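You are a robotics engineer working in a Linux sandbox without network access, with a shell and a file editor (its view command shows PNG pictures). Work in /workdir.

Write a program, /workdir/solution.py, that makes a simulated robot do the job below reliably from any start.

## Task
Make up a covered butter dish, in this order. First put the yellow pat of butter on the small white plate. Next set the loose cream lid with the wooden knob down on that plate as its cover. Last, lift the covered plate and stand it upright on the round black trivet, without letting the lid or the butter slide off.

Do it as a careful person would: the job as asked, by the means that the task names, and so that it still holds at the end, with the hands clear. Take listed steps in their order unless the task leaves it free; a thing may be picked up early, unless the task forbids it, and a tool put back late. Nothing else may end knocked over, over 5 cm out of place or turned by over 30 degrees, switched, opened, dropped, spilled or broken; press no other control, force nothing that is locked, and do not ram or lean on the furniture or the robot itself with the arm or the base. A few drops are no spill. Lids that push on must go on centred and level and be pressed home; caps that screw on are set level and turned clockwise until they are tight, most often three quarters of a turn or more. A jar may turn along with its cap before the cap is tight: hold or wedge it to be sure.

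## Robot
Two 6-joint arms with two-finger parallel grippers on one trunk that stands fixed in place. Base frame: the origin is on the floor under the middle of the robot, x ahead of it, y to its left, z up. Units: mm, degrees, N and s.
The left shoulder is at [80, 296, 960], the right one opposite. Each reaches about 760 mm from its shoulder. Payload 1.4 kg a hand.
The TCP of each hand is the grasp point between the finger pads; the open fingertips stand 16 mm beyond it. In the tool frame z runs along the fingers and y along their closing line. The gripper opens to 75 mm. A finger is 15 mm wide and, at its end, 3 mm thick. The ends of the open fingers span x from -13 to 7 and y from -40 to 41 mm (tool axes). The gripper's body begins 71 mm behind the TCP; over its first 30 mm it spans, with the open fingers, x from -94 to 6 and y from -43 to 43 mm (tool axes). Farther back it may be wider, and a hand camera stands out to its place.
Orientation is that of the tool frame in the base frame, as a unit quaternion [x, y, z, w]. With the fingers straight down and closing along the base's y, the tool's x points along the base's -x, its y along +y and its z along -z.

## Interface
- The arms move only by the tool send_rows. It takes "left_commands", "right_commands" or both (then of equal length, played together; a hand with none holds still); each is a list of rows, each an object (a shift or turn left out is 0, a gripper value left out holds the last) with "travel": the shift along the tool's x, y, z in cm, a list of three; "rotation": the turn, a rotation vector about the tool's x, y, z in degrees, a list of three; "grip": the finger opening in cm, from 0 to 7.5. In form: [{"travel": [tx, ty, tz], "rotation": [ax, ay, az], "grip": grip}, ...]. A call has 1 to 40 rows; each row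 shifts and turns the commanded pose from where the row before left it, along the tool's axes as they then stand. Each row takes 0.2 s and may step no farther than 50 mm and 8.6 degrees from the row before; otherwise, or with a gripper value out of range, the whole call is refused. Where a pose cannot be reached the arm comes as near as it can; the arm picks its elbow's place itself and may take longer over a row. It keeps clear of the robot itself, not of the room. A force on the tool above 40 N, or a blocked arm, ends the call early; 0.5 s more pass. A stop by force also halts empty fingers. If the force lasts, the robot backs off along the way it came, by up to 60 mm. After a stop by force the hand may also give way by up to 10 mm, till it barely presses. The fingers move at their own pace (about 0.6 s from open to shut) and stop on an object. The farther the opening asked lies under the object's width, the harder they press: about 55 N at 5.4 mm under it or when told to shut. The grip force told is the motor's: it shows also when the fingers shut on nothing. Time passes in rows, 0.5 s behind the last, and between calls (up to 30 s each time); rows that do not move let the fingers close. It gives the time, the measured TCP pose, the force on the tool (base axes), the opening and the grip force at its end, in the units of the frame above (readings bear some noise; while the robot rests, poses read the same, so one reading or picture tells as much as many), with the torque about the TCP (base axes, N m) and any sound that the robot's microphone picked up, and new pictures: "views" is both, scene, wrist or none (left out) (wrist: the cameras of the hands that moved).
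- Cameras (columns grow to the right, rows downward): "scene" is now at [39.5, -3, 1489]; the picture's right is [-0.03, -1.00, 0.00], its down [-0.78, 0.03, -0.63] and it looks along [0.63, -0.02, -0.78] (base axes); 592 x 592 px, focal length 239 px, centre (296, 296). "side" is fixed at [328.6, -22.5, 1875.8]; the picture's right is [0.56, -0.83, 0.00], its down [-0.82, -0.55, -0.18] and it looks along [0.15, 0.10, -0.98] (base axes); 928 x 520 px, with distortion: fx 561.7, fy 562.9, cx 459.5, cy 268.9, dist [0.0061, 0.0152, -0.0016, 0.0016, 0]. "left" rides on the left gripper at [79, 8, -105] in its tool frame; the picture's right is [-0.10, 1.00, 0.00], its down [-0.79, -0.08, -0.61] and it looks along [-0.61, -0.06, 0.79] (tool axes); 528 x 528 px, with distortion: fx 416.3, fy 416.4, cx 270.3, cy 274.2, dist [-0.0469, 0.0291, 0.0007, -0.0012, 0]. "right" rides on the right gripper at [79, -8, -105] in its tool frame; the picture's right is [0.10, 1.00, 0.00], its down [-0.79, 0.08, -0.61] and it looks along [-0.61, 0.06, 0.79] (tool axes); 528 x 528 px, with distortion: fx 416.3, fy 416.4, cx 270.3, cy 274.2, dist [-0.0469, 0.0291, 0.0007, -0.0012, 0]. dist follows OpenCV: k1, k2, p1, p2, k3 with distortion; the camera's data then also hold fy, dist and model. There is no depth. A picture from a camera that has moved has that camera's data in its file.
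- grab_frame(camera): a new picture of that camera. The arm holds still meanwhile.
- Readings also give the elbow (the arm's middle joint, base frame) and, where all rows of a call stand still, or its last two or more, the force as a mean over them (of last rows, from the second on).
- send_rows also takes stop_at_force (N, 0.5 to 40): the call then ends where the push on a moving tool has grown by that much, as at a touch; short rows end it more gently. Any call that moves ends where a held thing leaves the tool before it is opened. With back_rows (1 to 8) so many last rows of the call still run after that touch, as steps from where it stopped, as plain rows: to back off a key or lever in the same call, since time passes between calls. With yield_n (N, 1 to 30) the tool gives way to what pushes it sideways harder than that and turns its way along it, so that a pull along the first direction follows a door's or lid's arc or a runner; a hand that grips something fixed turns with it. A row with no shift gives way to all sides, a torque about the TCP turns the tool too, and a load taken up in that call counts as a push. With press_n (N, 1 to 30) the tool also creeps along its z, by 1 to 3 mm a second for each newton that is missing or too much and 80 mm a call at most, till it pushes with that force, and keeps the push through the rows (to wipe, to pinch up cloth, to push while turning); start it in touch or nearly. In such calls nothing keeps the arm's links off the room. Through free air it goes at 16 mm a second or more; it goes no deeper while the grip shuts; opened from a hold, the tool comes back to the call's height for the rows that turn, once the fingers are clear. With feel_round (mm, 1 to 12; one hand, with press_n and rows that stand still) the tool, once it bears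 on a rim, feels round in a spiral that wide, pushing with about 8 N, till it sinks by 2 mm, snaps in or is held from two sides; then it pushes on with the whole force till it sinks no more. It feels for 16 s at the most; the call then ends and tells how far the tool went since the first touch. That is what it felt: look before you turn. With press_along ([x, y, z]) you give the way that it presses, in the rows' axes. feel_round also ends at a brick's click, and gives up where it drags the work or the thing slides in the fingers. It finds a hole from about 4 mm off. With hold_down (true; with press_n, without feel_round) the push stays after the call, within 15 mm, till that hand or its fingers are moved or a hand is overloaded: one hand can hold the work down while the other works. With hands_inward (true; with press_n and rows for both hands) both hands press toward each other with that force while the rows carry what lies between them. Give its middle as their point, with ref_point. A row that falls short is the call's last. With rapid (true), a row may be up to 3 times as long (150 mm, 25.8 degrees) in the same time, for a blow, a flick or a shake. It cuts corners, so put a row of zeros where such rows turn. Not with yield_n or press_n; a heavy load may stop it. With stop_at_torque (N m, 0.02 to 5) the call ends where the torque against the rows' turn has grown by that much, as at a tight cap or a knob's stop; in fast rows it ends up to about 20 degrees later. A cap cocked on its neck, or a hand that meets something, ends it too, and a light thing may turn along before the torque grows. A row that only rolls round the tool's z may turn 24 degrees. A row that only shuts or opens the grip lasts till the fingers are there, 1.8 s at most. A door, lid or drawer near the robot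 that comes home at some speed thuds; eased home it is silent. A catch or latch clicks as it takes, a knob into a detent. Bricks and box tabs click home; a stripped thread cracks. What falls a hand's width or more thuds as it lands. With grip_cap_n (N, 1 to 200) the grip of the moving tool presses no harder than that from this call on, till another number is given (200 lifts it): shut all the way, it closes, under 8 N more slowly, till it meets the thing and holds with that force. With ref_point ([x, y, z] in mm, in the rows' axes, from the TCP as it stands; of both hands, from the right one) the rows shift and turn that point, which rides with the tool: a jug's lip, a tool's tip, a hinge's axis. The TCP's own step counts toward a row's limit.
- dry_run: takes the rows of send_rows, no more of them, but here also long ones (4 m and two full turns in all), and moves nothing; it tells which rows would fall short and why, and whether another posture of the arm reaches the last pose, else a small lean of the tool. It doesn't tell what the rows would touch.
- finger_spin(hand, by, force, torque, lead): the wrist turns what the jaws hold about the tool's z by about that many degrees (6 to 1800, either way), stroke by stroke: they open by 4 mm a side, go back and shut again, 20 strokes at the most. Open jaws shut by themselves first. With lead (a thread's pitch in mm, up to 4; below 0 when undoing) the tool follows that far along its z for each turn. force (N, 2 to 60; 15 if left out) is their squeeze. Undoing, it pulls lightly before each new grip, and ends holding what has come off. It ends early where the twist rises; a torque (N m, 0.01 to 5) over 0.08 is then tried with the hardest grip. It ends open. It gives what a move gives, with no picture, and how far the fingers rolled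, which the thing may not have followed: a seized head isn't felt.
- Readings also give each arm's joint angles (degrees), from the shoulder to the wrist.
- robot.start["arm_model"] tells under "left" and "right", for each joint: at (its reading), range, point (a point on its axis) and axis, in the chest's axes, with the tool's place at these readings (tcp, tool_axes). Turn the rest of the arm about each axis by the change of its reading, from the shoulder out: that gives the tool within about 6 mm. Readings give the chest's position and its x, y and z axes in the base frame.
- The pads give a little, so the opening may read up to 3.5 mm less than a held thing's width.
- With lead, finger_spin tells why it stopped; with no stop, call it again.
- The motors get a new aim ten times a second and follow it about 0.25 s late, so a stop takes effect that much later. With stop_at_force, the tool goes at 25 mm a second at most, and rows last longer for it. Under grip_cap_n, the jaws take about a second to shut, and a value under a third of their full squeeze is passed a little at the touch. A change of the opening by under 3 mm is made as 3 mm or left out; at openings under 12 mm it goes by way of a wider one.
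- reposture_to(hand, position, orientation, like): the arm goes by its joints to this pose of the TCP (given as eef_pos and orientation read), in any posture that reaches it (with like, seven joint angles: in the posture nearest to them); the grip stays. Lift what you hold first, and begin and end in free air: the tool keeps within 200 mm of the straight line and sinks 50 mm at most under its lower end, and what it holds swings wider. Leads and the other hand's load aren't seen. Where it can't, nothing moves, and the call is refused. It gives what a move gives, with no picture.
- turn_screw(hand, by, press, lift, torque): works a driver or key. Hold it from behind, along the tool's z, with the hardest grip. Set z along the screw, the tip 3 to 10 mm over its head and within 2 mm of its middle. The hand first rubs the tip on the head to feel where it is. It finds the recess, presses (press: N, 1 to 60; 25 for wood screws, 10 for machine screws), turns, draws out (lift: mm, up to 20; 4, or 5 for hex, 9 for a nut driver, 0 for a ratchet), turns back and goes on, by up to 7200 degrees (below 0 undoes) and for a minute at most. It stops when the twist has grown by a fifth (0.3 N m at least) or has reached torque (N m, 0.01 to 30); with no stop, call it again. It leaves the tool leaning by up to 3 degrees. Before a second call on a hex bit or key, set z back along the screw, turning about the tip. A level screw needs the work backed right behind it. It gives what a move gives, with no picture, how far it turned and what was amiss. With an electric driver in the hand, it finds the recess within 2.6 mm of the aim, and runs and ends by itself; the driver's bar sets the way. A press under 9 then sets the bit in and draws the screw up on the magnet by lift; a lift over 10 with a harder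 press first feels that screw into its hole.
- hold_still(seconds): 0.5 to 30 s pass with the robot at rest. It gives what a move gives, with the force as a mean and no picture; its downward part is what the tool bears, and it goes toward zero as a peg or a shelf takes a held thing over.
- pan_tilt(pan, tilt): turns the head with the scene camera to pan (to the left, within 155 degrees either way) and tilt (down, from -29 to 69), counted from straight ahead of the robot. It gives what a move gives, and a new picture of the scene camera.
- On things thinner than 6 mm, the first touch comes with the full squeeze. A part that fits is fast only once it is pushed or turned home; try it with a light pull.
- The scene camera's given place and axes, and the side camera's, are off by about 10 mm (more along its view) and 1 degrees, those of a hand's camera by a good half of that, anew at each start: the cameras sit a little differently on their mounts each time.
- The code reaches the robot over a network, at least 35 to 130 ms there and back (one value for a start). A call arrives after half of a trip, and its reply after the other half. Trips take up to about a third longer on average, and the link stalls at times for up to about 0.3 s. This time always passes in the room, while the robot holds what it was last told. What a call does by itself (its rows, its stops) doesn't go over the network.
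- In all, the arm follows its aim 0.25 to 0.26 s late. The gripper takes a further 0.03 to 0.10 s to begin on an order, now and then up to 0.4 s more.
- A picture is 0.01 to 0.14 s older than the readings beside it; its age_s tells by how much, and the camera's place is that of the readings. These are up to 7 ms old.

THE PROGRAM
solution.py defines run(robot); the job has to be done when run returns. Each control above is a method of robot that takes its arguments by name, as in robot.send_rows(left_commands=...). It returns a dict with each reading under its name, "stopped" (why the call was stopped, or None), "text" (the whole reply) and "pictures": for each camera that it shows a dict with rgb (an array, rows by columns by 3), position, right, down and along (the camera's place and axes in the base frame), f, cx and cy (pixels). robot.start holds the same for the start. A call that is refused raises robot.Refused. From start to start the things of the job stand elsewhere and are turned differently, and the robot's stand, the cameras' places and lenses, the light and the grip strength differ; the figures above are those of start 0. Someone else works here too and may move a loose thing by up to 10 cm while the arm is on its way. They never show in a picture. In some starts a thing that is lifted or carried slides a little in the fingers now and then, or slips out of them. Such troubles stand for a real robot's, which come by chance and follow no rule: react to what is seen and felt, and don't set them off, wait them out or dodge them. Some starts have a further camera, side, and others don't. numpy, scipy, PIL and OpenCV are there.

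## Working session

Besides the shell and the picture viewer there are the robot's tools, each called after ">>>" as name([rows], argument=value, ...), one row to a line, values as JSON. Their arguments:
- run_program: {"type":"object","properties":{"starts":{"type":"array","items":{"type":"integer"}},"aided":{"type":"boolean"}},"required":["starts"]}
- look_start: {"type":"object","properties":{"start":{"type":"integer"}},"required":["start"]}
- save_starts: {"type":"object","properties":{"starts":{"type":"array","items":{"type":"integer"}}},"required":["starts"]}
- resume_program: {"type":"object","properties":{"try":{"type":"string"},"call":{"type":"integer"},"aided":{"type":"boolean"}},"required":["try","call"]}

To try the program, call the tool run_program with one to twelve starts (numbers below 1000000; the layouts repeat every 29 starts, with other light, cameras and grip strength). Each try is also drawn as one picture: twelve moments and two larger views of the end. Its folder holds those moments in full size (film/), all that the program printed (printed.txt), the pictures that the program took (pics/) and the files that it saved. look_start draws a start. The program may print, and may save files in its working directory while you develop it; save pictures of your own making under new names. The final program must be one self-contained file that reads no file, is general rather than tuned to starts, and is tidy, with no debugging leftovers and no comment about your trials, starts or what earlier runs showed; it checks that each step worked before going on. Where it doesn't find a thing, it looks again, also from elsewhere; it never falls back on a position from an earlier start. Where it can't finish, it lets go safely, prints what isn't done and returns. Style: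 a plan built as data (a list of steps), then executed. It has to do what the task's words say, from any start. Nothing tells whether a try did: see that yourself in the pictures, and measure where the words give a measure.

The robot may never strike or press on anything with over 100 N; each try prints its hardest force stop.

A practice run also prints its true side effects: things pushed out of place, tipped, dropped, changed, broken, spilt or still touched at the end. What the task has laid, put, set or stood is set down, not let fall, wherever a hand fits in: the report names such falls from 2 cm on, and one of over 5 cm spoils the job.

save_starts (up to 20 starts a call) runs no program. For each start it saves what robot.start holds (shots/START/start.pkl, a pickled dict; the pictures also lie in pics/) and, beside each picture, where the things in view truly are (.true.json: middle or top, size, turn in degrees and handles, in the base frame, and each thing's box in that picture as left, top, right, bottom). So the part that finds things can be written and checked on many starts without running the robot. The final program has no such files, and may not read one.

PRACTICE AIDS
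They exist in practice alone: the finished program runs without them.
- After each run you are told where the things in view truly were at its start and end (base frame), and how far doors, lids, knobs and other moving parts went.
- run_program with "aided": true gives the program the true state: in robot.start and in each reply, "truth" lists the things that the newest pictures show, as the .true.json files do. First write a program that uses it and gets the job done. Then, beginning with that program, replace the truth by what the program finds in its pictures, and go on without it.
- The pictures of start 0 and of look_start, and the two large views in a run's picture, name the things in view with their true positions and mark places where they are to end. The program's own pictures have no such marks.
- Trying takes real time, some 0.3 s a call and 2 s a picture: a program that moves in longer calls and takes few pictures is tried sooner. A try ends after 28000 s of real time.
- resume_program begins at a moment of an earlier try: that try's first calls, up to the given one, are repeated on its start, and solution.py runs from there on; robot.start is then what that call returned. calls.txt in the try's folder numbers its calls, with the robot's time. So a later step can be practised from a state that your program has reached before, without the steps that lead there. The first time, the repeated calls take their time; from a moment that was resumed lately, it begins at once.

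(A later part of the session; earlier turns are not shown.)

>>> run_program(starts=[100,101,102,103,104,105,106,107,108,109,110,111])

```text
start 100: the program ran to its end; ended at 201 s after 141 calls; force stops 0; side effects: none; picture: runs/027_start100/film.png
truly, at the start (base frame, mm): butter pat middle [489.0, -130.0, 921.0]; butter plate top [442.0, 97.0, 916.0], turned 83.0 degrees; lid middle [490.0, 353.0, 932.0], turned -90.0 degrees; side plate middle [442.0, 97.0, 920.0], turned 83.0 degrees; trivet top [699.0, 155.0, 928.0], turned 18.0 degrees; oven mode dial middle [324.0, -362.0, 817.0], turned to 0.0 degrees (shut 0.0, open 270.0); front left hob knob middle [488.0, -428.0, 924.0], turned to 0.0 degrees (shut 0.0, open 180.0); baking unit top drawer middle [581.0, 240.0, 744.0], slid to 0.0 (shut 0.0, open 420.0); trivet middle [699.0, 155.0, 919.0], turned 18.0 degrees; back right hob knob middle [488.0, -608.0, 924.0], turned to 0.0 degrees (shut 0.0, open 180.0); cherry pie middle [535.0, 603.0, 939.0], turned -90.0 degrees
truly, at the end (base frame, mm): butter pat middle [690.0, 152.0, 945.0]; butter plate top [691.0, 154.0, 934.0], turned 99.0 degrees; lid middle [690.0, 155.0, 963.0], turned -107.0 degrees; side plate middle [691.0, 154.0, 938.0], turned 99.0 degrees; trivet top [699.0, 155.0, 928.0], turned 18.0 degrees; oven mode dial middle [324.0, -362.0, 817.0], turned to 0.0 degrees (shut 0.0, open 270.0); front left hob knob middle [488.0, -428.0, 924.0], turned to 0.0 degrees (shut 0.0, open 180.0); back left hob knob middle [488.0, -518.0, 924.0], turned to 0.0 degrees (shut 0.0, open 180.0); back right hob knob middle [488.0, -608.0, 924.0], turned to 0.0 degrees (shut 0.0, open 180.0); oven temperature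 dial middle [324.0, -702.0, 817.0], turned to 0.0 degrees (shut 0.0, open 260.0); cherry pie middle [535.0, 603.0, 939.0], turned -90.0 degrees; white pie dish middle [535.0, 603.0, 932.0], turned -90.0 degrees; front right hob knob middle [488.0, -698.0, 924.0], turned to 0.0 degrees (shut 0.0, open 180.0)
truly, parts that move: oven mode dial turns from 0 (shut) to 270 (open) degrees: 0 at the start, 0 to 0 on the way, 0 at the end; front left hob knob turns from 0 (shut) to 180 (open) degrees: 0 at the start, 0 to 0 on the way, 0 at the end; baking unit top drawer slides from 0 (shut) to 420 (open) mm: 0 at the start, 0 to 0 on the way, 0 at the end; back right hob knob turns from 0 (shut) to 180 (open) degrees: 0 at the start, 0 to 0 on the way, 0 at the end; back left hob knob turns from 0 (shut) to 180 (open) degrees: 0 at the start, 0 to 0 on the way, 0 at the end; oven temperature dial turns from 0 (shut) to 260 (open) degrees: 0 at the start, 0 to 0 on the way, 0 at the end; front right hob knob turns from 0 (shut) to 180 (open) degrees: 0 at the start, 0 to 0 on the way, 0 at the end
The covered dish is on the trivet.

start 101: the program ran to its end; ended at 258 s after 184 calls; force stops 0; side effects: none; picture: runs/027_start101/film.png
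truly, at the start (base frame, mm): butter pat middle [552.0, -94.0, 921.0]; butter plate top [566.0, 205.0, 916.0], turned -174.0 degrees; lid middle [576.0, 370.0, 932.0], turned -90.0 degrees; side plate middle [566.0, 205.0, 920.0], turned -174.0 degrees; trivet top [788.0, 185.0, 928.0], turned 66.0 degrees; oven mode dial middle [474.0, -312.0, 817.0], turned to 0.0 degrees (shut 0.0, open 270.0); front left hob knob middle [638.0, -378.0, 924.0], turned to 0.0 degrees (shut 0.0, open 180.0); back left hob knob middle [638.0, -468.0, 924.0], turned to 0.0 degrees (shut 0.0, open 180.0); back right hob knob middle [638.0, -558.0, 924.0], turned to 0.0 degrees (shut 0.0, open 180.0); baking unit top drawer middle [731.0, 290.0, 744.0], slid to 0.0 (shut 0.0, open 420.0); oven temperature dial middle [474.0, -652.0, 817.0], turned to 0.0 degrees (shut 0.0, open 260.0); cherry pie middle [621.0, 620.0, 939.0], turned -90.0 degrees; trivet middle [788.0, 185.0, 919.0], turned 66.0 degrees; oven door middle [503.0, -482.0, 530.0], turned to -0.0 degrees (shut 0.0, open 88.0); front right hob knob middle [638.0, -648.0, 924.0], turned to 0.0 degrees (shut 0.0, open 180.0)
truly, at the end (base frame, mm): butter pat middle [785.0, 183.0, 945.0]; butter plate top [782.0, 182.0, 934.0], turned -173.0 degrees; lid middle [778.0, 185.0, 964.0], turned -107.0 degrees; side plate middle [782.0, 182.0, 938.0], turned -173.0 degrees; trivet top [788.0, 185.0, 928.0], turned 66.0 degrees; oven mode dial middle [474.0, -312.0, 817.0], turned to 0.0 degrees (shut 0.0, open 270.0); oven temperature dial middle [474.0, -652.0, 817.0], turned to 0.0 degrees (shut 0.0, open 260.0); back left hob knob middle [638.0, -468.0, 924.0], turned to 0.0 degrees (shut 0.0, open 180.0); front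 left hob knob middle [638.0, -378.0, 924.0], turned to 0.0 degrees (shut 0.0, open 180.0); back right hob knob middle [638.0, -558.0, 924.0], turned to 0.0 degrees (shut 0.0, open 180.0); cherry pie middle [621.0, 620.0, 939.0], turned -90.0 degrees; white pie dish middle [621.0, 620.0, 932.0], turned -90.0 degrees; front right hob knob middle [638.0, -648.0, 924.0], turned to 0.0 degrees (shut 0.0, open 180.0)
truly, parts that move: oven mode dial turns from 0 (shut) to 270 (open) degrees: 0 at the start, 0 to 0 on the way, 0 at the end; front left hob knob turns from 0 (shut) to 180 (open) degrees: 0 at the start, 0 to 0 on the way, 0 at the end; back left hob knob turns from 0 (shut) to 180 (open) degrees: 0 at the start, 0 to 0 on the way, 0 at the end; back right hob knob turns from 0 (shut) to 180 (open) degrees: 0 at the start, 0 to 0 on the way, 0 at the end; baking unit top drawer slides from 0 (shut) to 420 (open) mm: 0 at the start, 0 to 0 on the way, 0 at the end; oven temperature dial turns from 0 (shut) to 260 (open) degrees: 0 at the start, 0 to 0 on the way, 0 at the end; oven door turns from 0 (shut) to 88 (open) degrees: -0 at the start, -0 to -0 on the way, -0 at the end; front right hob knob turns from 0 (shut) to 180 (open) degrees: 0 at the start, 0 to 0 on the way, 0 at the end
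Setback: the place for the butter is out of reach
The covered dish is on the trivet.

start 102: the program ran to its end; ended at 207 s after 143 calls; force stops 0; side effects: none; picture: runs/027_start102/film.png
truly, at the start (base frame, mm): butter pat middle [505.0, -149.0, 921.0]; butter plate top [568.0, 16.0, 916.0], turned 153.0 degrees; lid middle [590.0, 245.0, 932.0], turned -90.0 degrees; side plate middle [568.0, 16.0, 920.0], turned 153.0 degrees; trivet top [790.0, -88.0, 928.0], turned 4.0 degrees; oven mode dial middle [424.0, -362.0, 817.0], turned to 0.0 degrees (shut 0.0, open 270.0); front left hob knob middle [588.0, -428.0, 924.0], turned to 0.0 degrees (shut 0.0, open 180.0); white pie dish middle [635.0, 495.0, 932.0], turned -90.0 degrees; cherry pie middle [635.0, 495.0, 939.0], turned -90.0 degrees; baking unit top drawer middle [681.0, 240.0, 744.0], slid to 0.0 (shut 0.0, open 420.0); oven door middle [453.0, -532.0, 530.0], turned to -0.0 degrees (shut 0.0, open 88.0); hob grate middle [824.0, -384.0, 931.0], turned -90.0 degrees; trivet middle [790.0, -88.0, 919.0], turned 4.0 degrees
truly, at the end (base frame, mm): butter pat middle [786.0, -85.0, 945.0]; butter plate top [786.0, -85.0, 934.0], turned 139.0 degrees; lid middle [789.0, -86.0, 964.0], turned -125.0 degrees; side plate middle [786.0, -85.0, 938.0], turned 139.0 degrees; trivet top [790.0, -88.0, 928.0], turned 4.0 degrees; oven mode dial middle [424.0, -362.0, 817.0], turned to 0.0 degrees (shut 0.0, open 270.0); front left hob knob middle [588.0, -428.0, 924.0], turned to 0.0 degrees (shut 0.0, open 180.0); back left hob knob middle [588.0, -518.0, 924.0], turned to 0.0 degrees (shut 0.0, open 180.0); oven temperature dial middle [424.0, -702.0, 817.0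], turned to 0.0 degrees (shut 0.0, open 260.0); back right hob knob middle [588.0, -608.0, 924.0], turned to 0.0 degrees (shut 0.0, open 180.0); cherry pie middle [635.0, 495.0, 939.0], turned -90.0 degrees; white pie dish middle [635.0, 495.0, 932.0], turned -90.0 degrees; front right hob knob middle [588.0, -698.0, 924.0], turned to 0.0 degrees (shut 0.0, open 180.0)
truly, parts that move: oven mode dial turns from 0 (shut) to 270 (open) degrees: 0 at the start, 0 to 0 on the way, 0 at the end; front left hob knob turns from 0 (shut) to 180 (open) degrees: 0 at the start, 0 to 0 on the way, 0 at the end; baking unit top drawer slides from 0 (shut) to 420 (open) mm: 0 at the start, 0 to 0 on the way, 0 at the end; oven door turns from 0 (shut) to 88 (open) degrees: -0 at the start, -0 to -0 on the way, -0 at the end; back left hob knob turns from 0 (shut) to 180 (open) degrees: 0 at the start, 0 to 0 on the way, 0 at the end; oven temperature dial turns from 0 (shut) to 260 (open) degrees: 0 at the start, 0 to 0 on the way, 0 at the end; back right hob knob turns from 0 (shut) to 180 (open) degrees: 0 at the start, 0 to 0 on the way, 0 at the end; front right hob knob turns from 0 (shut) to 180 (open) degrees: 0 at the start, 0 to 0 on the way, 0 at the end
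The covered dish is on the trivet.

start 103: the program ran to its end; ended at 262 s after 170 calls; force stops 0; side effects: none; picture: runs/027_start103/film.png
truly, at the start (base frame, mm): butter pat middle [606.0, -63.0, 921.0]; butter plate top [446.0, 69.0, 916.0], turned -107.0 degrees; lid middle [581.0, 270.0, 932.0], turned -90.0 degrees; side plate middle [446.0, 69.0, 920.0], turned -107.0 degrees; trivet top [765.0, 12.0, 928.0], turned 163.0 degrees; oven mode dial middle [274.0, -412.0, 817.0], turned to 0.0 degrees (shut 0.0, open 270.0); front left hob knob middle [438.0, -478.0, 924.0], turned to 0.0 degrees (shut 0.0, open 180.0); back left hob knob middle [438.0, -568.0, 924.0], turned to 0.0 degrees (shut 0.0, open 180.0); back right hob knob middle [438.0, -658.0, 924.0], turned to 0.0 degrees (shut 0.0, open 180.0); front right hob knob middle [438.0, -748.0, 924.0], turned to 0.0 degrees (shut 0.0, open 180.0); baking unit top drawer middle [531.0, 190.0, 744.0], slid to 0.0 (shut 0.0, open 420.0); cherry pie middle [626.0, 520.0, 939.0], turned -90.0 degrees; white pie dish middle [626.0, 520.0, 932.0], turned -90.0 degrees
truly, at the end (base frame, mm): butter pat middle [760.0, 12.0, 945.0]; butter plate top [759.0, 10.0, 934.0], turned -99.0 degrees; lid middle [759.0, 5.0, 964.0], turned -106.0 degrees; side plate middle [759.0, 10.0, 938.0], turned -99.0 degrees; trivet top [765.0, 12.0, 928.0], turned 163.0 degrees; oven mode dial middle [274.0, -412.0, 817.0], turned to 0.0 degrees (shut 0.0, open 270.0); front left hob knob middle [438.0, -478.0, 924.0], turned to 0.0 degrees (shut 0.0, open 180.0); back left hob knob middle [438.0, -568.0, 924.0], turned to 0.0 degrees (shut 0.0, open 180.0); back right hob knob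 middle [438.0, -658.0, 924.0], turned to 0.0 degrees (shut 0.0, open 180.0); oven temperature dial middle [274.0, -752.0, 817.0], turned to 0.0 degrees (shut 0.0, open 260.0); front right hob knob middle [438.0, -748.0, 924.0], turned to 0.0 degrees (shut 0.0, open 180.0); cherry pie middle [626.0, 520.0, 939.0], turned -90.0 degrees; white pie dish middle [626.0, 520.0, 932.0], turned -90.0 degrees
truly, parts that move: oven mode dial turns from 0 (shut) to 270 (open) degrees: 0 at the start, 0 to 0 on the way, 0 at the end; front left hob knob turns from 0 (shut) to 180 (open) degrees: 0 at the start, 0 to 0 on the way, 0 at the end; back left hob knob turns from 0 (shut) to 180 (open) degrees: 0 at the start, 0 to 0 on the way, 0 at the end; back right hob knob turns from 0 (shut) to 180 (open) degrees: 0 at the start, 0 to 0 on the way, 0 at the end; front right hob knob turns from 0 (shut) to 180 (open) degrees: 0 at the start, 0 to 0 on the way, 0 at the end; baking unit top drawer slides from 0 (shut) to 420 (open) mm: 0 at the start, 0 to 0 on the way, 0 at the end; oven temperature dial turns from 0 (shut) to 260 (open) degrees: 0 at the start, 0 to 0 on the way, 0 at the end
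Setback: the right arm was stopped: stopped in row 6 (right hand): the held thing left the tool; the commanded pose is now the measured one
The covered dish is on the trivet.

start 104: the program ran to its end; ended at 197 s after 141 calls; force stops 0; side effects: none; picture: runs/027_start104/film.png
truly, at the start (base frame, mm): butter pat middle [614.0, -262.0, 921.0]; butter plate top [540.0, -73.0, 916.0], turned 99.0 degrees; lid middle [568.0, 120.0, 932.0], turned -90.0 degrees; side plate middle [540.0, -73.0, 920.0], turned 99.0 degrees; trivet top [823.0, -170.0, 928.0], turned 0.0 degrees; oven mode dial middle [324.0, -562.0, 817.0], turned to 0.0 degrees (shut 0.0, open 270.0); cherry pie middle [613.0, 370.0, 939.0], turned -90.0 degrees; baking unit top drawer middle [581.0, 40.0, 744.0], slid to 0.0 (shut 0.0, open 420.0)
truly, at the end (base frame, mm): butter pat middle [817.0, -165.0, 945.0]; butter plate top [818.0, -166.0, 934.0], turned 84.0 degrees; lid middle [822.0, -172.0, 964.0], turned -119.0 degrees; side plate middle [818.0, -166.0, 938.0], turned 84.0 degrees; trivet top [823.0, -170.0, 928.0], turned 0.0 degrees; oven mode dial middle [324.0, -562.0, 817.0], turned to 0.0 degrees (shut 0.0, open 270.0); front left hob knob middle [488.0, -628.0, 924.0], turned to 0.0 degrees (shut 0.0, open 180.0); back left hob knob middle [488.0, -718.0, 924.0], turned to 0.0 degrees (shut 0.0, open 180.0); pastry strip middle [514.0, 697.0, 916.0]; cherry pie middle [613.0, 370.0, 939.0], turned -90.0 degrees; white pie dish middle [613.0, 370.0, 932.0], turned -90.0 degrees; pastry strip middle [561.0, 696.0, 916.0]; back right hob knob middle [488.0, -808.0, 924.0], turned to 0.0 degrees (shut 0.0, open 180.0); pastry strip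 middle [605.0, 700.0, 916.0]
truly, parts that move: oven mode dial turns from 0 (shut) to 270 (open) degrees: 0 at the start, 0 to 0 on the way, 0 at the end; baking unit top drawer slides from 0 (shut) to 420 (open) mm: 0 at the start, 0 to 0 on the way, 0 at the end; back left hob knob turns from 0 (shut) to 180 (open) degrees: 0 at the start, 0 to 0 on the way, 0 at the end; back right hob knob turns from 0 (shut) to 180 (open) degrees: 0 at the start, 0 to 0 on the way, 0 at the end; front left hob knob turns from 0 (shut) to 180 (open) degrees: 0 at the start, 0 to 0 on the way, 0 at the end; baking unit middle drawer slides from 0 (shut) to 420 (open) mm: 0 at the start, 0 to 0 on the way, 0 at the end
The covered dish is on the trivet.

start 105: the program ran to its end; ended at 193 s after 147 calls; force stops 0; side effects: none; picture: runs/027_start105/film.png
truly, at the start (base frame, mm): butter pat middle [505.0, -89.0, 921.0]; butter plate top [537.0, 193.0, 916.0], turned 87.0 degrees; lid middle [513.0, 370.0, 932.0], turned -90.0 degrees; side plate middle [537.0, 193.0, 920.0], turned 87.0 degrees; trivet top [817.0, 133.0, 928.0], turned -123.0 degrees; back left hob knob middle [438.0, -468.0, 924.0], turned to 0.0 degrees (shut 0.0, open 180.0); front left hob knob middle [438.0, -378.0, 924.0], turned to 0.0 degrees (shut 0.0, open 180.0); back right hob knob middle [438.0, -558.0, 924.0], turned to 0.0 degrees (shut 0.0, open 180.0); oven mode dial middle [274.0, -312.0, 817.0], turned to 0.0 degrees (shut 0.0, open 270.0); oven temperature dial middle [274.0, -652.0, 817.0], turned to 0.0 degrees (shut 0.0, open 260.0); baking unit top drawer middle [531.0, 290.0, 744.0], slid to 0.0 (shut 0.0, open 420.0); cherry pie middle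 [558.0, 620.0, 939.0], turned -90.0 degrees; white pie dish middle [558.0, 620.0, 932.0], turned -90.0 degrees
truly, at the end (base frame, mm): butter pat middle [809.0, 131.0, 945.0]; butter plate top [811.0, 131.0, 934.0], turned 87.0 degrees; lid middle [808.0, 132.0, 963.0], turned -111.0 degrees; side plate middle [811.0, 131.0, 938.0], turned 87.0 degrees; trivet top [817.0, 133.0, 928.0], turned -123.0 degrees; back left hob knob middle [438.0, -468.0, 924.0], turned to 0.0 degrees (shut 0.0, open 180.0); front left hob knob middle [438.0, -378.0, 924.0], turned to 0.0 degrees (shut 0.0, open 180.0); back right hob knob middle [438.0, -558.0, 924.0], turned to 0.0 degrees (shut 0.0, open 180.0); oven mode dial middle [274.0, -312.0, 817.0], turned to 0.0 degrees (shut 0.0, open 270.0); oven temperature dial middle [274.0, -652.0, 817.0], turned to 0.0 degrees (shut 0.0, open 260.0); front right hob knob middle [438.0, -648.0, 924.0], turned to 0.0 degrees (shut 0.0, open 180.0); cherry pie middle [558.0, 620.0, 939.0], turned -90.0 degrees; white pie dish middle [558.0, 620.0, 932.0], turned -90.0 degrees
truly, parts that move: back left hob knob turns from 0 (shut) to 180 (open) degrees: 0 at the start, 0 to 0 on the way, 0 at the end; front left hob knob turns from 0 (shut) to 180 (open) degrees: 0 at the start, 0 to 0 on the way, 0 at the end; back right hob knob turns from 0 (shut) to 180 (open) degrees: 0 at the start, 0 to 0 on the way, 0 at the end; oven mode dial turns from 0 (shut) to 270 (open) degrees: 0 at the start, 0 to 0 on the way, 0 at the end; oven temperature dial turns from 0 (shut) to 260 (open) degrees: 0 at the start, 0 to 0 on the way, 0 at the end; baking unit top drawer slides from 0 (shut) to 420 (open) mm: 0 at the start, 0 to 0 on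 the way, 0 at the end; baking unit middle drawer slides from 0 (shut) to 420 (open) mm: 0 at the start, 0 to 0 on the way, 0 at the end; front right hob knob turns from 0 (shut) to 180 (open) degrees: 0 at the start, 0 to 0 on the way, 0 at the end
The covered dish is on the trivet.

start 106: the program ran to its end; ended at 203 s after 146 calls; force stops 0; side effects: none; picture: runs/027_start106/film.png
truly, at the start (base frame, mm): butter pat middle [414.0, -430.0, 921.0]; butter plate top [530.0, -222.0, 916.0], turned -9.0 degrees; lid middle [490.0, 51.0, 932.0], turned -90.0 degrees; side plate middle [530.0, -222.0, 920.0], turned -9.0 degrees; trivet top [824.0, -169.0, 928.0], turned 23.0 degrees; oven mode dial middle [324.0, -662.0, 817.0], turned to 0.0 degrees (shut 0.0, open 270.0); white pie dish middle [535.0, 301.0, 932.0], turned -90.0 degrees; cherry pie middle [535.0, 301.0, 939.0], turned -90.0 degrees; front left hob knob middle [488.0, -728.0, 924.0], turned to 0.0 degrees (shut 0.0, open 180.0); back left hob knob middle [488.0, -818.0, 924.0], turned to 0.0 degrees (shut 0.0, open 180.0); back right hob knob middle [488.0, -908.0, 924.0], turned to 0.0 degrees (shut 0.0, open 180.0); pastry strip middle [436.0, 628.0, 916.0]; oven temperature dial middle [324.0, -1002.0, 817.0], turned to 0.0 degrees (shut 0.0, open 260.0); pastry strip middle [483.0, 627.0, 916.0]; oven door middle [353.0, -832.0, 530.0], turned to -0.0 degrees (shut 0.0, open 88.0); baking unit top drawer middle [581.0, -60.0, 744.0], slid to 0.0 (shut 0.0, open 420.0)
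truly, at the end (base frame, mm): butter pat middle [819.0, -163.0, 945.0]; butter plate top [820.0, -165.0, 934.0], turned -7.0 degrees; lid middle [820.0, -164.0, 964.0], turned -118.0 degrees; side plate middle [820.0, -165.0, 938.0], turned -7.0 degrees; trivet top [824.0, -169.0, 928.0], turned 23.0 degrees; pastry strip middle [436.0, 628.0, 916.0]; oven mode dial middle [324.0, -662.0, 817.0], turned to 0.0 degrees (shut 0.0, open 270.0); pastry strip middle [483.0, 627.0, 916.0]; cherry pie middle [535.0, 301.0, 939.0], turned -90.0 degrees; white pie dish middle [535.0, 301.0, 932.0], turned -90.0 degrees; pastry strip middle [527.0, 631.0, 916.0]; front left hob knob middle [488.0, -728.0, 924.0], turned to 0.0 degrees (shut 0.0, open 180.0); pastry strip middle [576.0, 628.0, 916.0]; baking sheet middle [600.0, 629.0, 919.0], turned 0.0 degrees; pastry strip middle [624.0, 625.0, 916.0]; back left hob knob middle [488.0, -818.0, 924.0], turned to 0.0 degrees (shut 0.0, open 180.0)
truly, parts that move: oven mode dial turns from 0 (shut) to 270 (open) degrees: 0 at the start, 0 to 0 on the way, 0 at the end; front left hob knob turns from 0 (shut) to 180 (open) degrees: 0 at the start, 0 to 0 on the way, 0 at the end; back left hob knob turns from 0 (shut) to 180 (open) degrees: 0 at the start, 0 to 0 on the way, 0 at the end; back right hob knob turns from 0 (shut) to 180 (open) degrees: 0 at the start, 0 to 0 on the way, 0 at the end; oven temperature dial turns from 0 (shut) to 260 (open) degrees: 0 at the start, 0 to 0 on the way, 0 at the end; oven door turns from 0 (shut) to 88 (open) degrees: -0 at the start, -0 to -0 on the way, -0 at the end; baking unit top drawer slides from 0 (shut) to 420 (open) mm: 0 at the start, 0 to 0 on the way, 0 at the end
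The covered dish is on the trivet.

start 107: the program ran to its end; ended at 214 s after 145 calls; force stops 0; side effects: none; picture: runs/027_start107/film.png
truly, at the start (base frame, mm): butter pat middle [546.0, -176.0, 921.0]; butter plate top [599.0, -41.0, 916.0], turned 86.0 degrees; lid middle [640.0, 188.0, 932.0], turned -90.0 degrees; side plate middle [599.0, -41.0, 920.0], turned 86.0 degrees; trivet top [800.0, -72.0, 928.0], turned -5.0 degrees; oven mode dial middle [474.0, -412.0, 817.0], turned to 0.0 degrees (shut 0.0, open 270.0); white pie dish middle [685.0, 438.0, 932.0], turned -90.0 degrees; cherry pie middle [685.0, 438.0, 939.0], turned -90.0 degrees; back left hob knob middle [638.0, -568.0, 924.0], turned to 0.0 degrees (shut 0.0, open 180.0); baking unit top drawer middle [731.0, 190.0, 744.0], slid to 0.0 (shut 0.0, open 420.0); back right hob knob middle [638.0, -658.0, 924.0], turned to 0.0 degrees (shut 0.0, open 180.0)
truly, at the end (base frame, mm): butter pat middle [792.0, -66.0, 945.0]; butter plate top [795.0, -69.0, 934.0], turned 78.0 degrees; lid middle [796.0, -68.0, 964.0], turned -118.0 degrees; side plate middle [795.0, -69.0, 938.0], turned 78.0 degrees; trivet top [800.0, -72.0, 928.0], turned -5.0 degrees; oven mode dial middle [474.0, -412.0, 817.0], turned to 0.0 degrees (shut 0.0, open 270.0); front left hob knob middle [638.0, -478.0, 924.0], turned to 0.0 degrees (shut 0.0, open 180.0); back left hob knob middle [638.0, -568.0, 924.0], turned to 0.0 degrees (shut 0.0, open 180.0); oven temperature dial middle [474.0, -752.0, 817.0], turned to 0.0 degrees (shut 0.0, open 260.0); cherry pie middle [685.0, 438.0, 939.0], turned -90.0 degrees
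truly, parts that move: oven mode dial turns from 0 (shut) to 270 (open) degrees: 0 at the start, 0 to 0 on the way, 0 at the end; back left hob knob turns from 0 (shut) to 180 (open) degrees: 0 at the start, 0 to 0 on the way, 0 at the end; baking unit top drawer slides from 0 (shut) to 420 (open) mm: 0 at the start, 0 to 0 on the way, 0 at the end; back right hob knob turns from 0 (shut) to 180 (open) degrees: 0 at the start, 0 to 0 on the way, 0 at the end; front left hob knob turns from 0 (shut) to 180 (open) degrees: 0 at the start, 0 to 0 on the way, 0 at the end; oven temperature dial turns from 0 (shut) to 260 (open) degrees: 0 at the start, 0 to 0 on the way, 0 at the end
The covered dish is on the trivet.

start 108: the program ran to its end; ended at 198 s after 139 calls; force stops 0; side effects: none; picture: runs/027_start108/film.png
truly, at the start (base frame, mm): butter pat middle [504.0, -97.0, 921.0]; butter plate top [549.0, 35.0, 916.0], turned -102.0 degrees; lid middle [512.0, 220.0, 932.0], turned -90.0 degrees; side plate middle [549.0, 35.0, 920.0], turned -102.0 degrees; trivet top [792.0, 40.0, 928.0], turned 104.0 degrees; oven mode dial middle [424.0, -462.0, 817.0], turned to 0.0 degrees (shut 0.0, open 270.0); white pie dish middle [557.0, 470.0, 932.0], turned -90.0 degrees; cherry pie middle [557.0, 470.0, 939.0], turned -90.0 degrees; baking unit top drawer middle [681.0, 140.0, 744.0], slid to 0.0 (shut 0.0, open 420.0); flour bowl middle [802.0, 430.0, 944.0], turned -90.0 degrees
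truly, at the end (base frame, mm): butter pat middle [786.0, 41.0, 945.0]; butter plate top [785.0, 39.0, 934.0], turned -93.0 degrees; lid middle [786.0, 41.0, 963.0], turned -96.0 degrees; side plate middle [785.0, 39.0, 938.0], turned -93.0 degrees; trivet top [792.0, 40.0, 928.0], turned 104.0 degrees; oven mode dial middle [424.0, -462.0, 817.0], turned to 0.0 degrees (shut 0.0, open 270.0); cherry pie middle [556.0, 471.0, 939.0], turned -91.0 degrees; white pie dish middle [557.0, 470.0, 932.0], turned -90.0 degrees; front left hob knob middle [588.0, -528.0, 924.0], turned to 0.0 degrees (shut 0.0, open 180.0); back left hob knob middle [588.0, -618.0, 924.0], turned to 0.0 degrees (shut 0.0, open 180.0); pastry strip middle [458.0, 797.0, 916.0]; back right hob knob middle [588.0, -708.0, 924.0], turned to 0.0 degrees (shut 0.0, open 180.0); pastry strip middle [505.0, 796.0, 916.0]
truly, parts that move: oven mode dial turns from 0 (shut) to 270 (open) degrees: 0 at the start, 0 to 0 on the way, 0 at the end; baking unit top drawer slides from 0 (shut) to 420 (open) mm: 0 at the start, 0 to 0 on the way, 0 at the end; front left hob knob turns from 0 (shut) to 180 (open) degrees: 0 at the start, 0 to 0 on the way, 0 at the end; back left hob knob turns from 0 (shut) to 180 (open) degrees: 0 at the start, 0 to 0 on the way, 0 at the end; back right hob knob turns from 0 (shut) to 180 (open) degrees: 0 at the start, 0 to 0 on the way, 0 at the end
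The covered dish is on the trivet.

start 109: the program ran to its end; ended at 201 s after 140 calls; force stops 0; side effects: none; picture: runs/027_start109/film.png
truly, at the start (base frame, mm): butter pat middle [592.0, -269.0, 921.0]; butter plate top [564.0, -20.0, 916.0], turned -90.0 degrees; lid middle [564.0, 170.0, 932.0], turned -90.0 degrees; side plate middle [564.0, -20.0, 920.0], turned -90.0 degrees; trivet top [814.0, -124.0, 928.0], turned 58.0 degrees; oven mode dial middle [474.0, -512.0, 817.0], turned to 0.0 degrees (shut 0.0, open 270.0); white pie dish middle [609.0, 420.0, 932.0], turned -90.0 degrees; cherry pie middle [609.0, 420.0, 939.0], turned -90.0 degrees; front left hob knob middle [638.0, -578.0, 924.0], turned to 0.0 degrees (shut 0.0, open 180.0); baking unit top drawer middle [731.0, 90.0, 744.0], slid to 0.0 (shut 0.0, open 420.0); back left hob knob middle [638.0, -668.0, 924.0], turned to 0.0 degrees (shut 0.0, open 180.0)
truly, at the end (base frame, mm): butter pat middle [808.0, -123.0, 945.0]; butter plate top [807.0, -121.0, 934.0], turned -106.0 degrees; lid middle [808.0, -125.0, 964.0], turned -122.0 degrees; side plate middle [807.0, -121.0, 938.0], turned -106.0 degrees; trivet top [814.0, -124.0, 928.0], turned 58.0 degrees; oven mode dial middle [474.0, -512.0, 817.0], turned to 0.0 degrees (shut 0.0, open 270.0); cherry pie middle [609.0, 420.0, 939.0], turned -90.0 degrees; white pie dish middle [609.0, 420.0, 932.0], turned -90.0 degrees; front left hob knob middle [638.0, -578.0, 924.0], turned to 0.0 degrees (shut 0.0, open 180.0); pastry strip middle [510.0, 747.0, 916.0]
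truly, parts that move: oven mode dial turns from 0 (shut) to 270 (open) degrees: 0 at the start, 0 to 0 on the way, 0 at the end; front left hob knob turns from 0 (shut) to 180 (open) degrees: 0 at the start, 0 to 0 on the way, 0 at the end; baking unit top drawer slides from 0 (shut) to 420 (open) mm: 0 at the start, 0 to 0 on the way, 0 at the end; back left hob knob turns from 0 (shut) to 180 (open) degrees: 0 at the start, 0 to 0 on the way, 0 at the end
The covered dish is on the trivet.

start 110: the program ran to its end; ended at 762 s after 359 calls; force stops 1, the hardest at 40 N; side effects: none; picture: runs/027_start110/film.png
truly, at the start (base frame, mm): butter pat middle [618.0, -383.0, 921.0]; butter plate top [501.0, -178.0, 916.0], turned 22.0 degrees; lid middle [540.0, 19.0, 932.0], turned -90.0 degrees; side plate middle [501.0, -178.0, 920.0], turned 22.0 degrees; trivet top [836.0, -250.0, 928.0], turned -2.0 degrees; white pie dish middle [585.0, 269.0, 932.0], turned -90.0 degrees; cherry pie middle [585.0, 269.0, 939.0], turned -90.0 degrees; oven mode dial middle [374.0, -612.0, 817.0], turned to 0.0 degrees (shut 0.0, open 270.0); pastry strip middle [486.0, 596.0, 916.0]; pastry strip middle [533.0, 595.0, 916.0]; pastry strip middle [577.0, 599.0, 916.0]; pastry strip middle [626.0, 596.0, 916.0]; front left hob knob middle [538.0, -678.0, 924.0], turned to 0.0 degrees (shut 0.0, open 180.0)
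truly, at the end (base frame, mm): butter pat middle [479.0, -137.0, 934.0]; butter plate top [508.0, -184.0, 916.0], turned 20.0 degrees; lid middle [540.0, 19.0, 932.0], turned -90.0 degrees; side plate middle [508.0, -184.0, 920.0], turned 20.0 degrees; trivet top [836.0, -250.0, 928.0], turned -2.0 degrees; oven mode dial middle [374.0, -612.0, 817.0], turned to 0.0 degrees (shut 0.0, open 270.0); pastry strip middle [486.0, 596.0, 916.0]; pastry strip middle [533.0, 595.0, 916.0]; pastry strip middle [577.0, 599.0, 916.0]; front left hob knob middle [538.0, -678.0, 924.0], turned to 0.0 degrees (shut 0.0, open 180.0); cherry pie middle [585.0, 269.0, 939.0], turned -90.0 degrees; white pie dish middle [585.0, 269.0, 932.0], turned -90.0 degrees; pastry strip middle [626.0, 596.0, 916.0]; back left hob knob middle [538.0, -768.0, 924.0], turned to 0.0 degrees (shut 0.0, open 180.0)
truly, parts that move: oven mode dial turns from 0 (shut) to 270 (open) degrees: 0 at the start, 0 to 0 on the way, 0 at the end; front left hob knob turns from 0 (shut) to 180 (open) degrees: 0 at the start, 0 to 0 on the way, 0 at the end; back left hob knob turns from 0 (shut) to 180 (open) degrees: 0 at the start, 0 to 0 on the way, 0 at the end; baking unit top drawer slides from 0 (shut) to 420 (open) mm: 0 at the start, 0 to 0 on the way, 0 at the end
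Setback: the place for the butter is out of reach
Setback: the right arm was stopped: stopped in row 1 (right hand): the force on the tool passed its limit at 40 N (the readings are from after the stop); the commanded pose is now the measured one
Setback: the butter is not where it was
Setback: the butter is not where it was
Setback: no arm can reach far enough to put the butter on the plate
Setback: the butter is not where it was
Setback: the butter is not where it was
Setback: the butter is not where it was
Setback: the butter is not where it was
Setback: the butter is not where it was
Setback: the butter is not where it was
Setback: the butter is not where it was
Setback: the butter is not where it was
Setback: the butter is not where it was
Setback: the butter is not where it was
Setback: the butter is not where it was
Setback: the butter is not where it was
Setback: the butter is not where it was
Setback: the butter is not where it was
Setback: the butter is not where it was
Not done: put the butter on the plate; cover the plate with the lid; stand the covered plate on the trivet

start 111: the program ran to its end; ended at 205 s after 147 calls; force stops 0; side effects: none; picture: runs/027_start111/film.png
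truly, at the start (base frame, mm): butter pat middle [428.0, -100.0, 921.0]; butter plate top [413.0, 55.0, 916.0], turned 87.0 degrees; lid middle [522.0, 220.0, 932.0], turned -90.0 degrees; side plate middle [413.0, 55.0, 920.0], turned 87.0 degrees; trivet top [799.0, -68.0, 928.0], turned 50.0 degrees; oven mode dial middle [324.0, -462.0, 817.0], turned to 0.0 degrees (shut 0.0, open 270.0); baking unit top drawer middle [581.0, 140.0, 744.0], slid to 0.0 (shut 0.0, open 420.0); cherry pie middle [567.0, 470.0, 939.0], turned -90.0 degrees
truly, at the end (base frame, mm): butter pat middle [791.0, -60.0, 945.0]; butter plate top [789.0, -61.0, 934.0], turned 61.0 degrees; lid middle [786.0, -64.0, 963.0], turned -141.0 degrees; side plate middle [789.0, -61.0, 938.0], turned 61.0 degrees; trivet top [799.0, -68.0, 928.0], turned 49.0 degrees; oven mode dial middle [324.0, -462.0, 817.0], turned to 0.0 degrees (shut 0.0, open 270.0); front left hob knob middle [488.0, -528.0, 924.0], turned to 0.0 degrees (shut 0.0, open 180.0); back left hob knob middle [488.0, -618.0, 924.0], turned to 0.0 degrees (shut 0.0, open 180.0); cherry pie middle [567.0, 470.0, 939.0], turned -90.0 degrees; white pie dish middle [567.0, 470.0, 932.0], turned -90.0 degrees; back right hob knob middle [488.0, -708.0, 924.0], turned to 0.0 degrees (shut 0.0, open 180.0); oven temperature dial middle [324.0, -802.0, 817.0], turned to 0.0 degrees (shut 0.0, open 260.0); pastry strip middle [467.0, 797.0, 916.0]; front right hob knob middle [488.0, -798.0, 924.0], turned to 0.0 degrees (shut 0.0, open 180.0)
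truly, parts that move: oven mode dial turns from 0 (shut) to 270 (open) degrees: 0 at the start, 0 to 0 on the way, 0 at the end; baking unit top drawer slides from 0 (shut) to 420 (open) mm: 0 at the start, 0 to 0 on the way, 0 at the end; back right hob knob turns from 0 (shut) to 180 (open) degrees: 0 at the start, 0 to 0 on the way, 0 at the end; front right hob knob turns from 0 (shut) to 180 (open) degrees: 0 at the start, 0 to 0 on the way, 0 at the end; front left hob knob turns from 0 (shut) to 180 (open) degrees: 0 at the start, 0 to 0 on the way, 0 at the end; back left hob knob turns from 0 (shut) to 180 (open) degrees: 0 at the start, 0 to 0 on the way, 0 at the end; oven temperature dial turns from 0 (shut) to 260 (open) degrees: 0 at the start, 0 to 0 on the way, 0 at the end
The covered dish is on the trivet.
```

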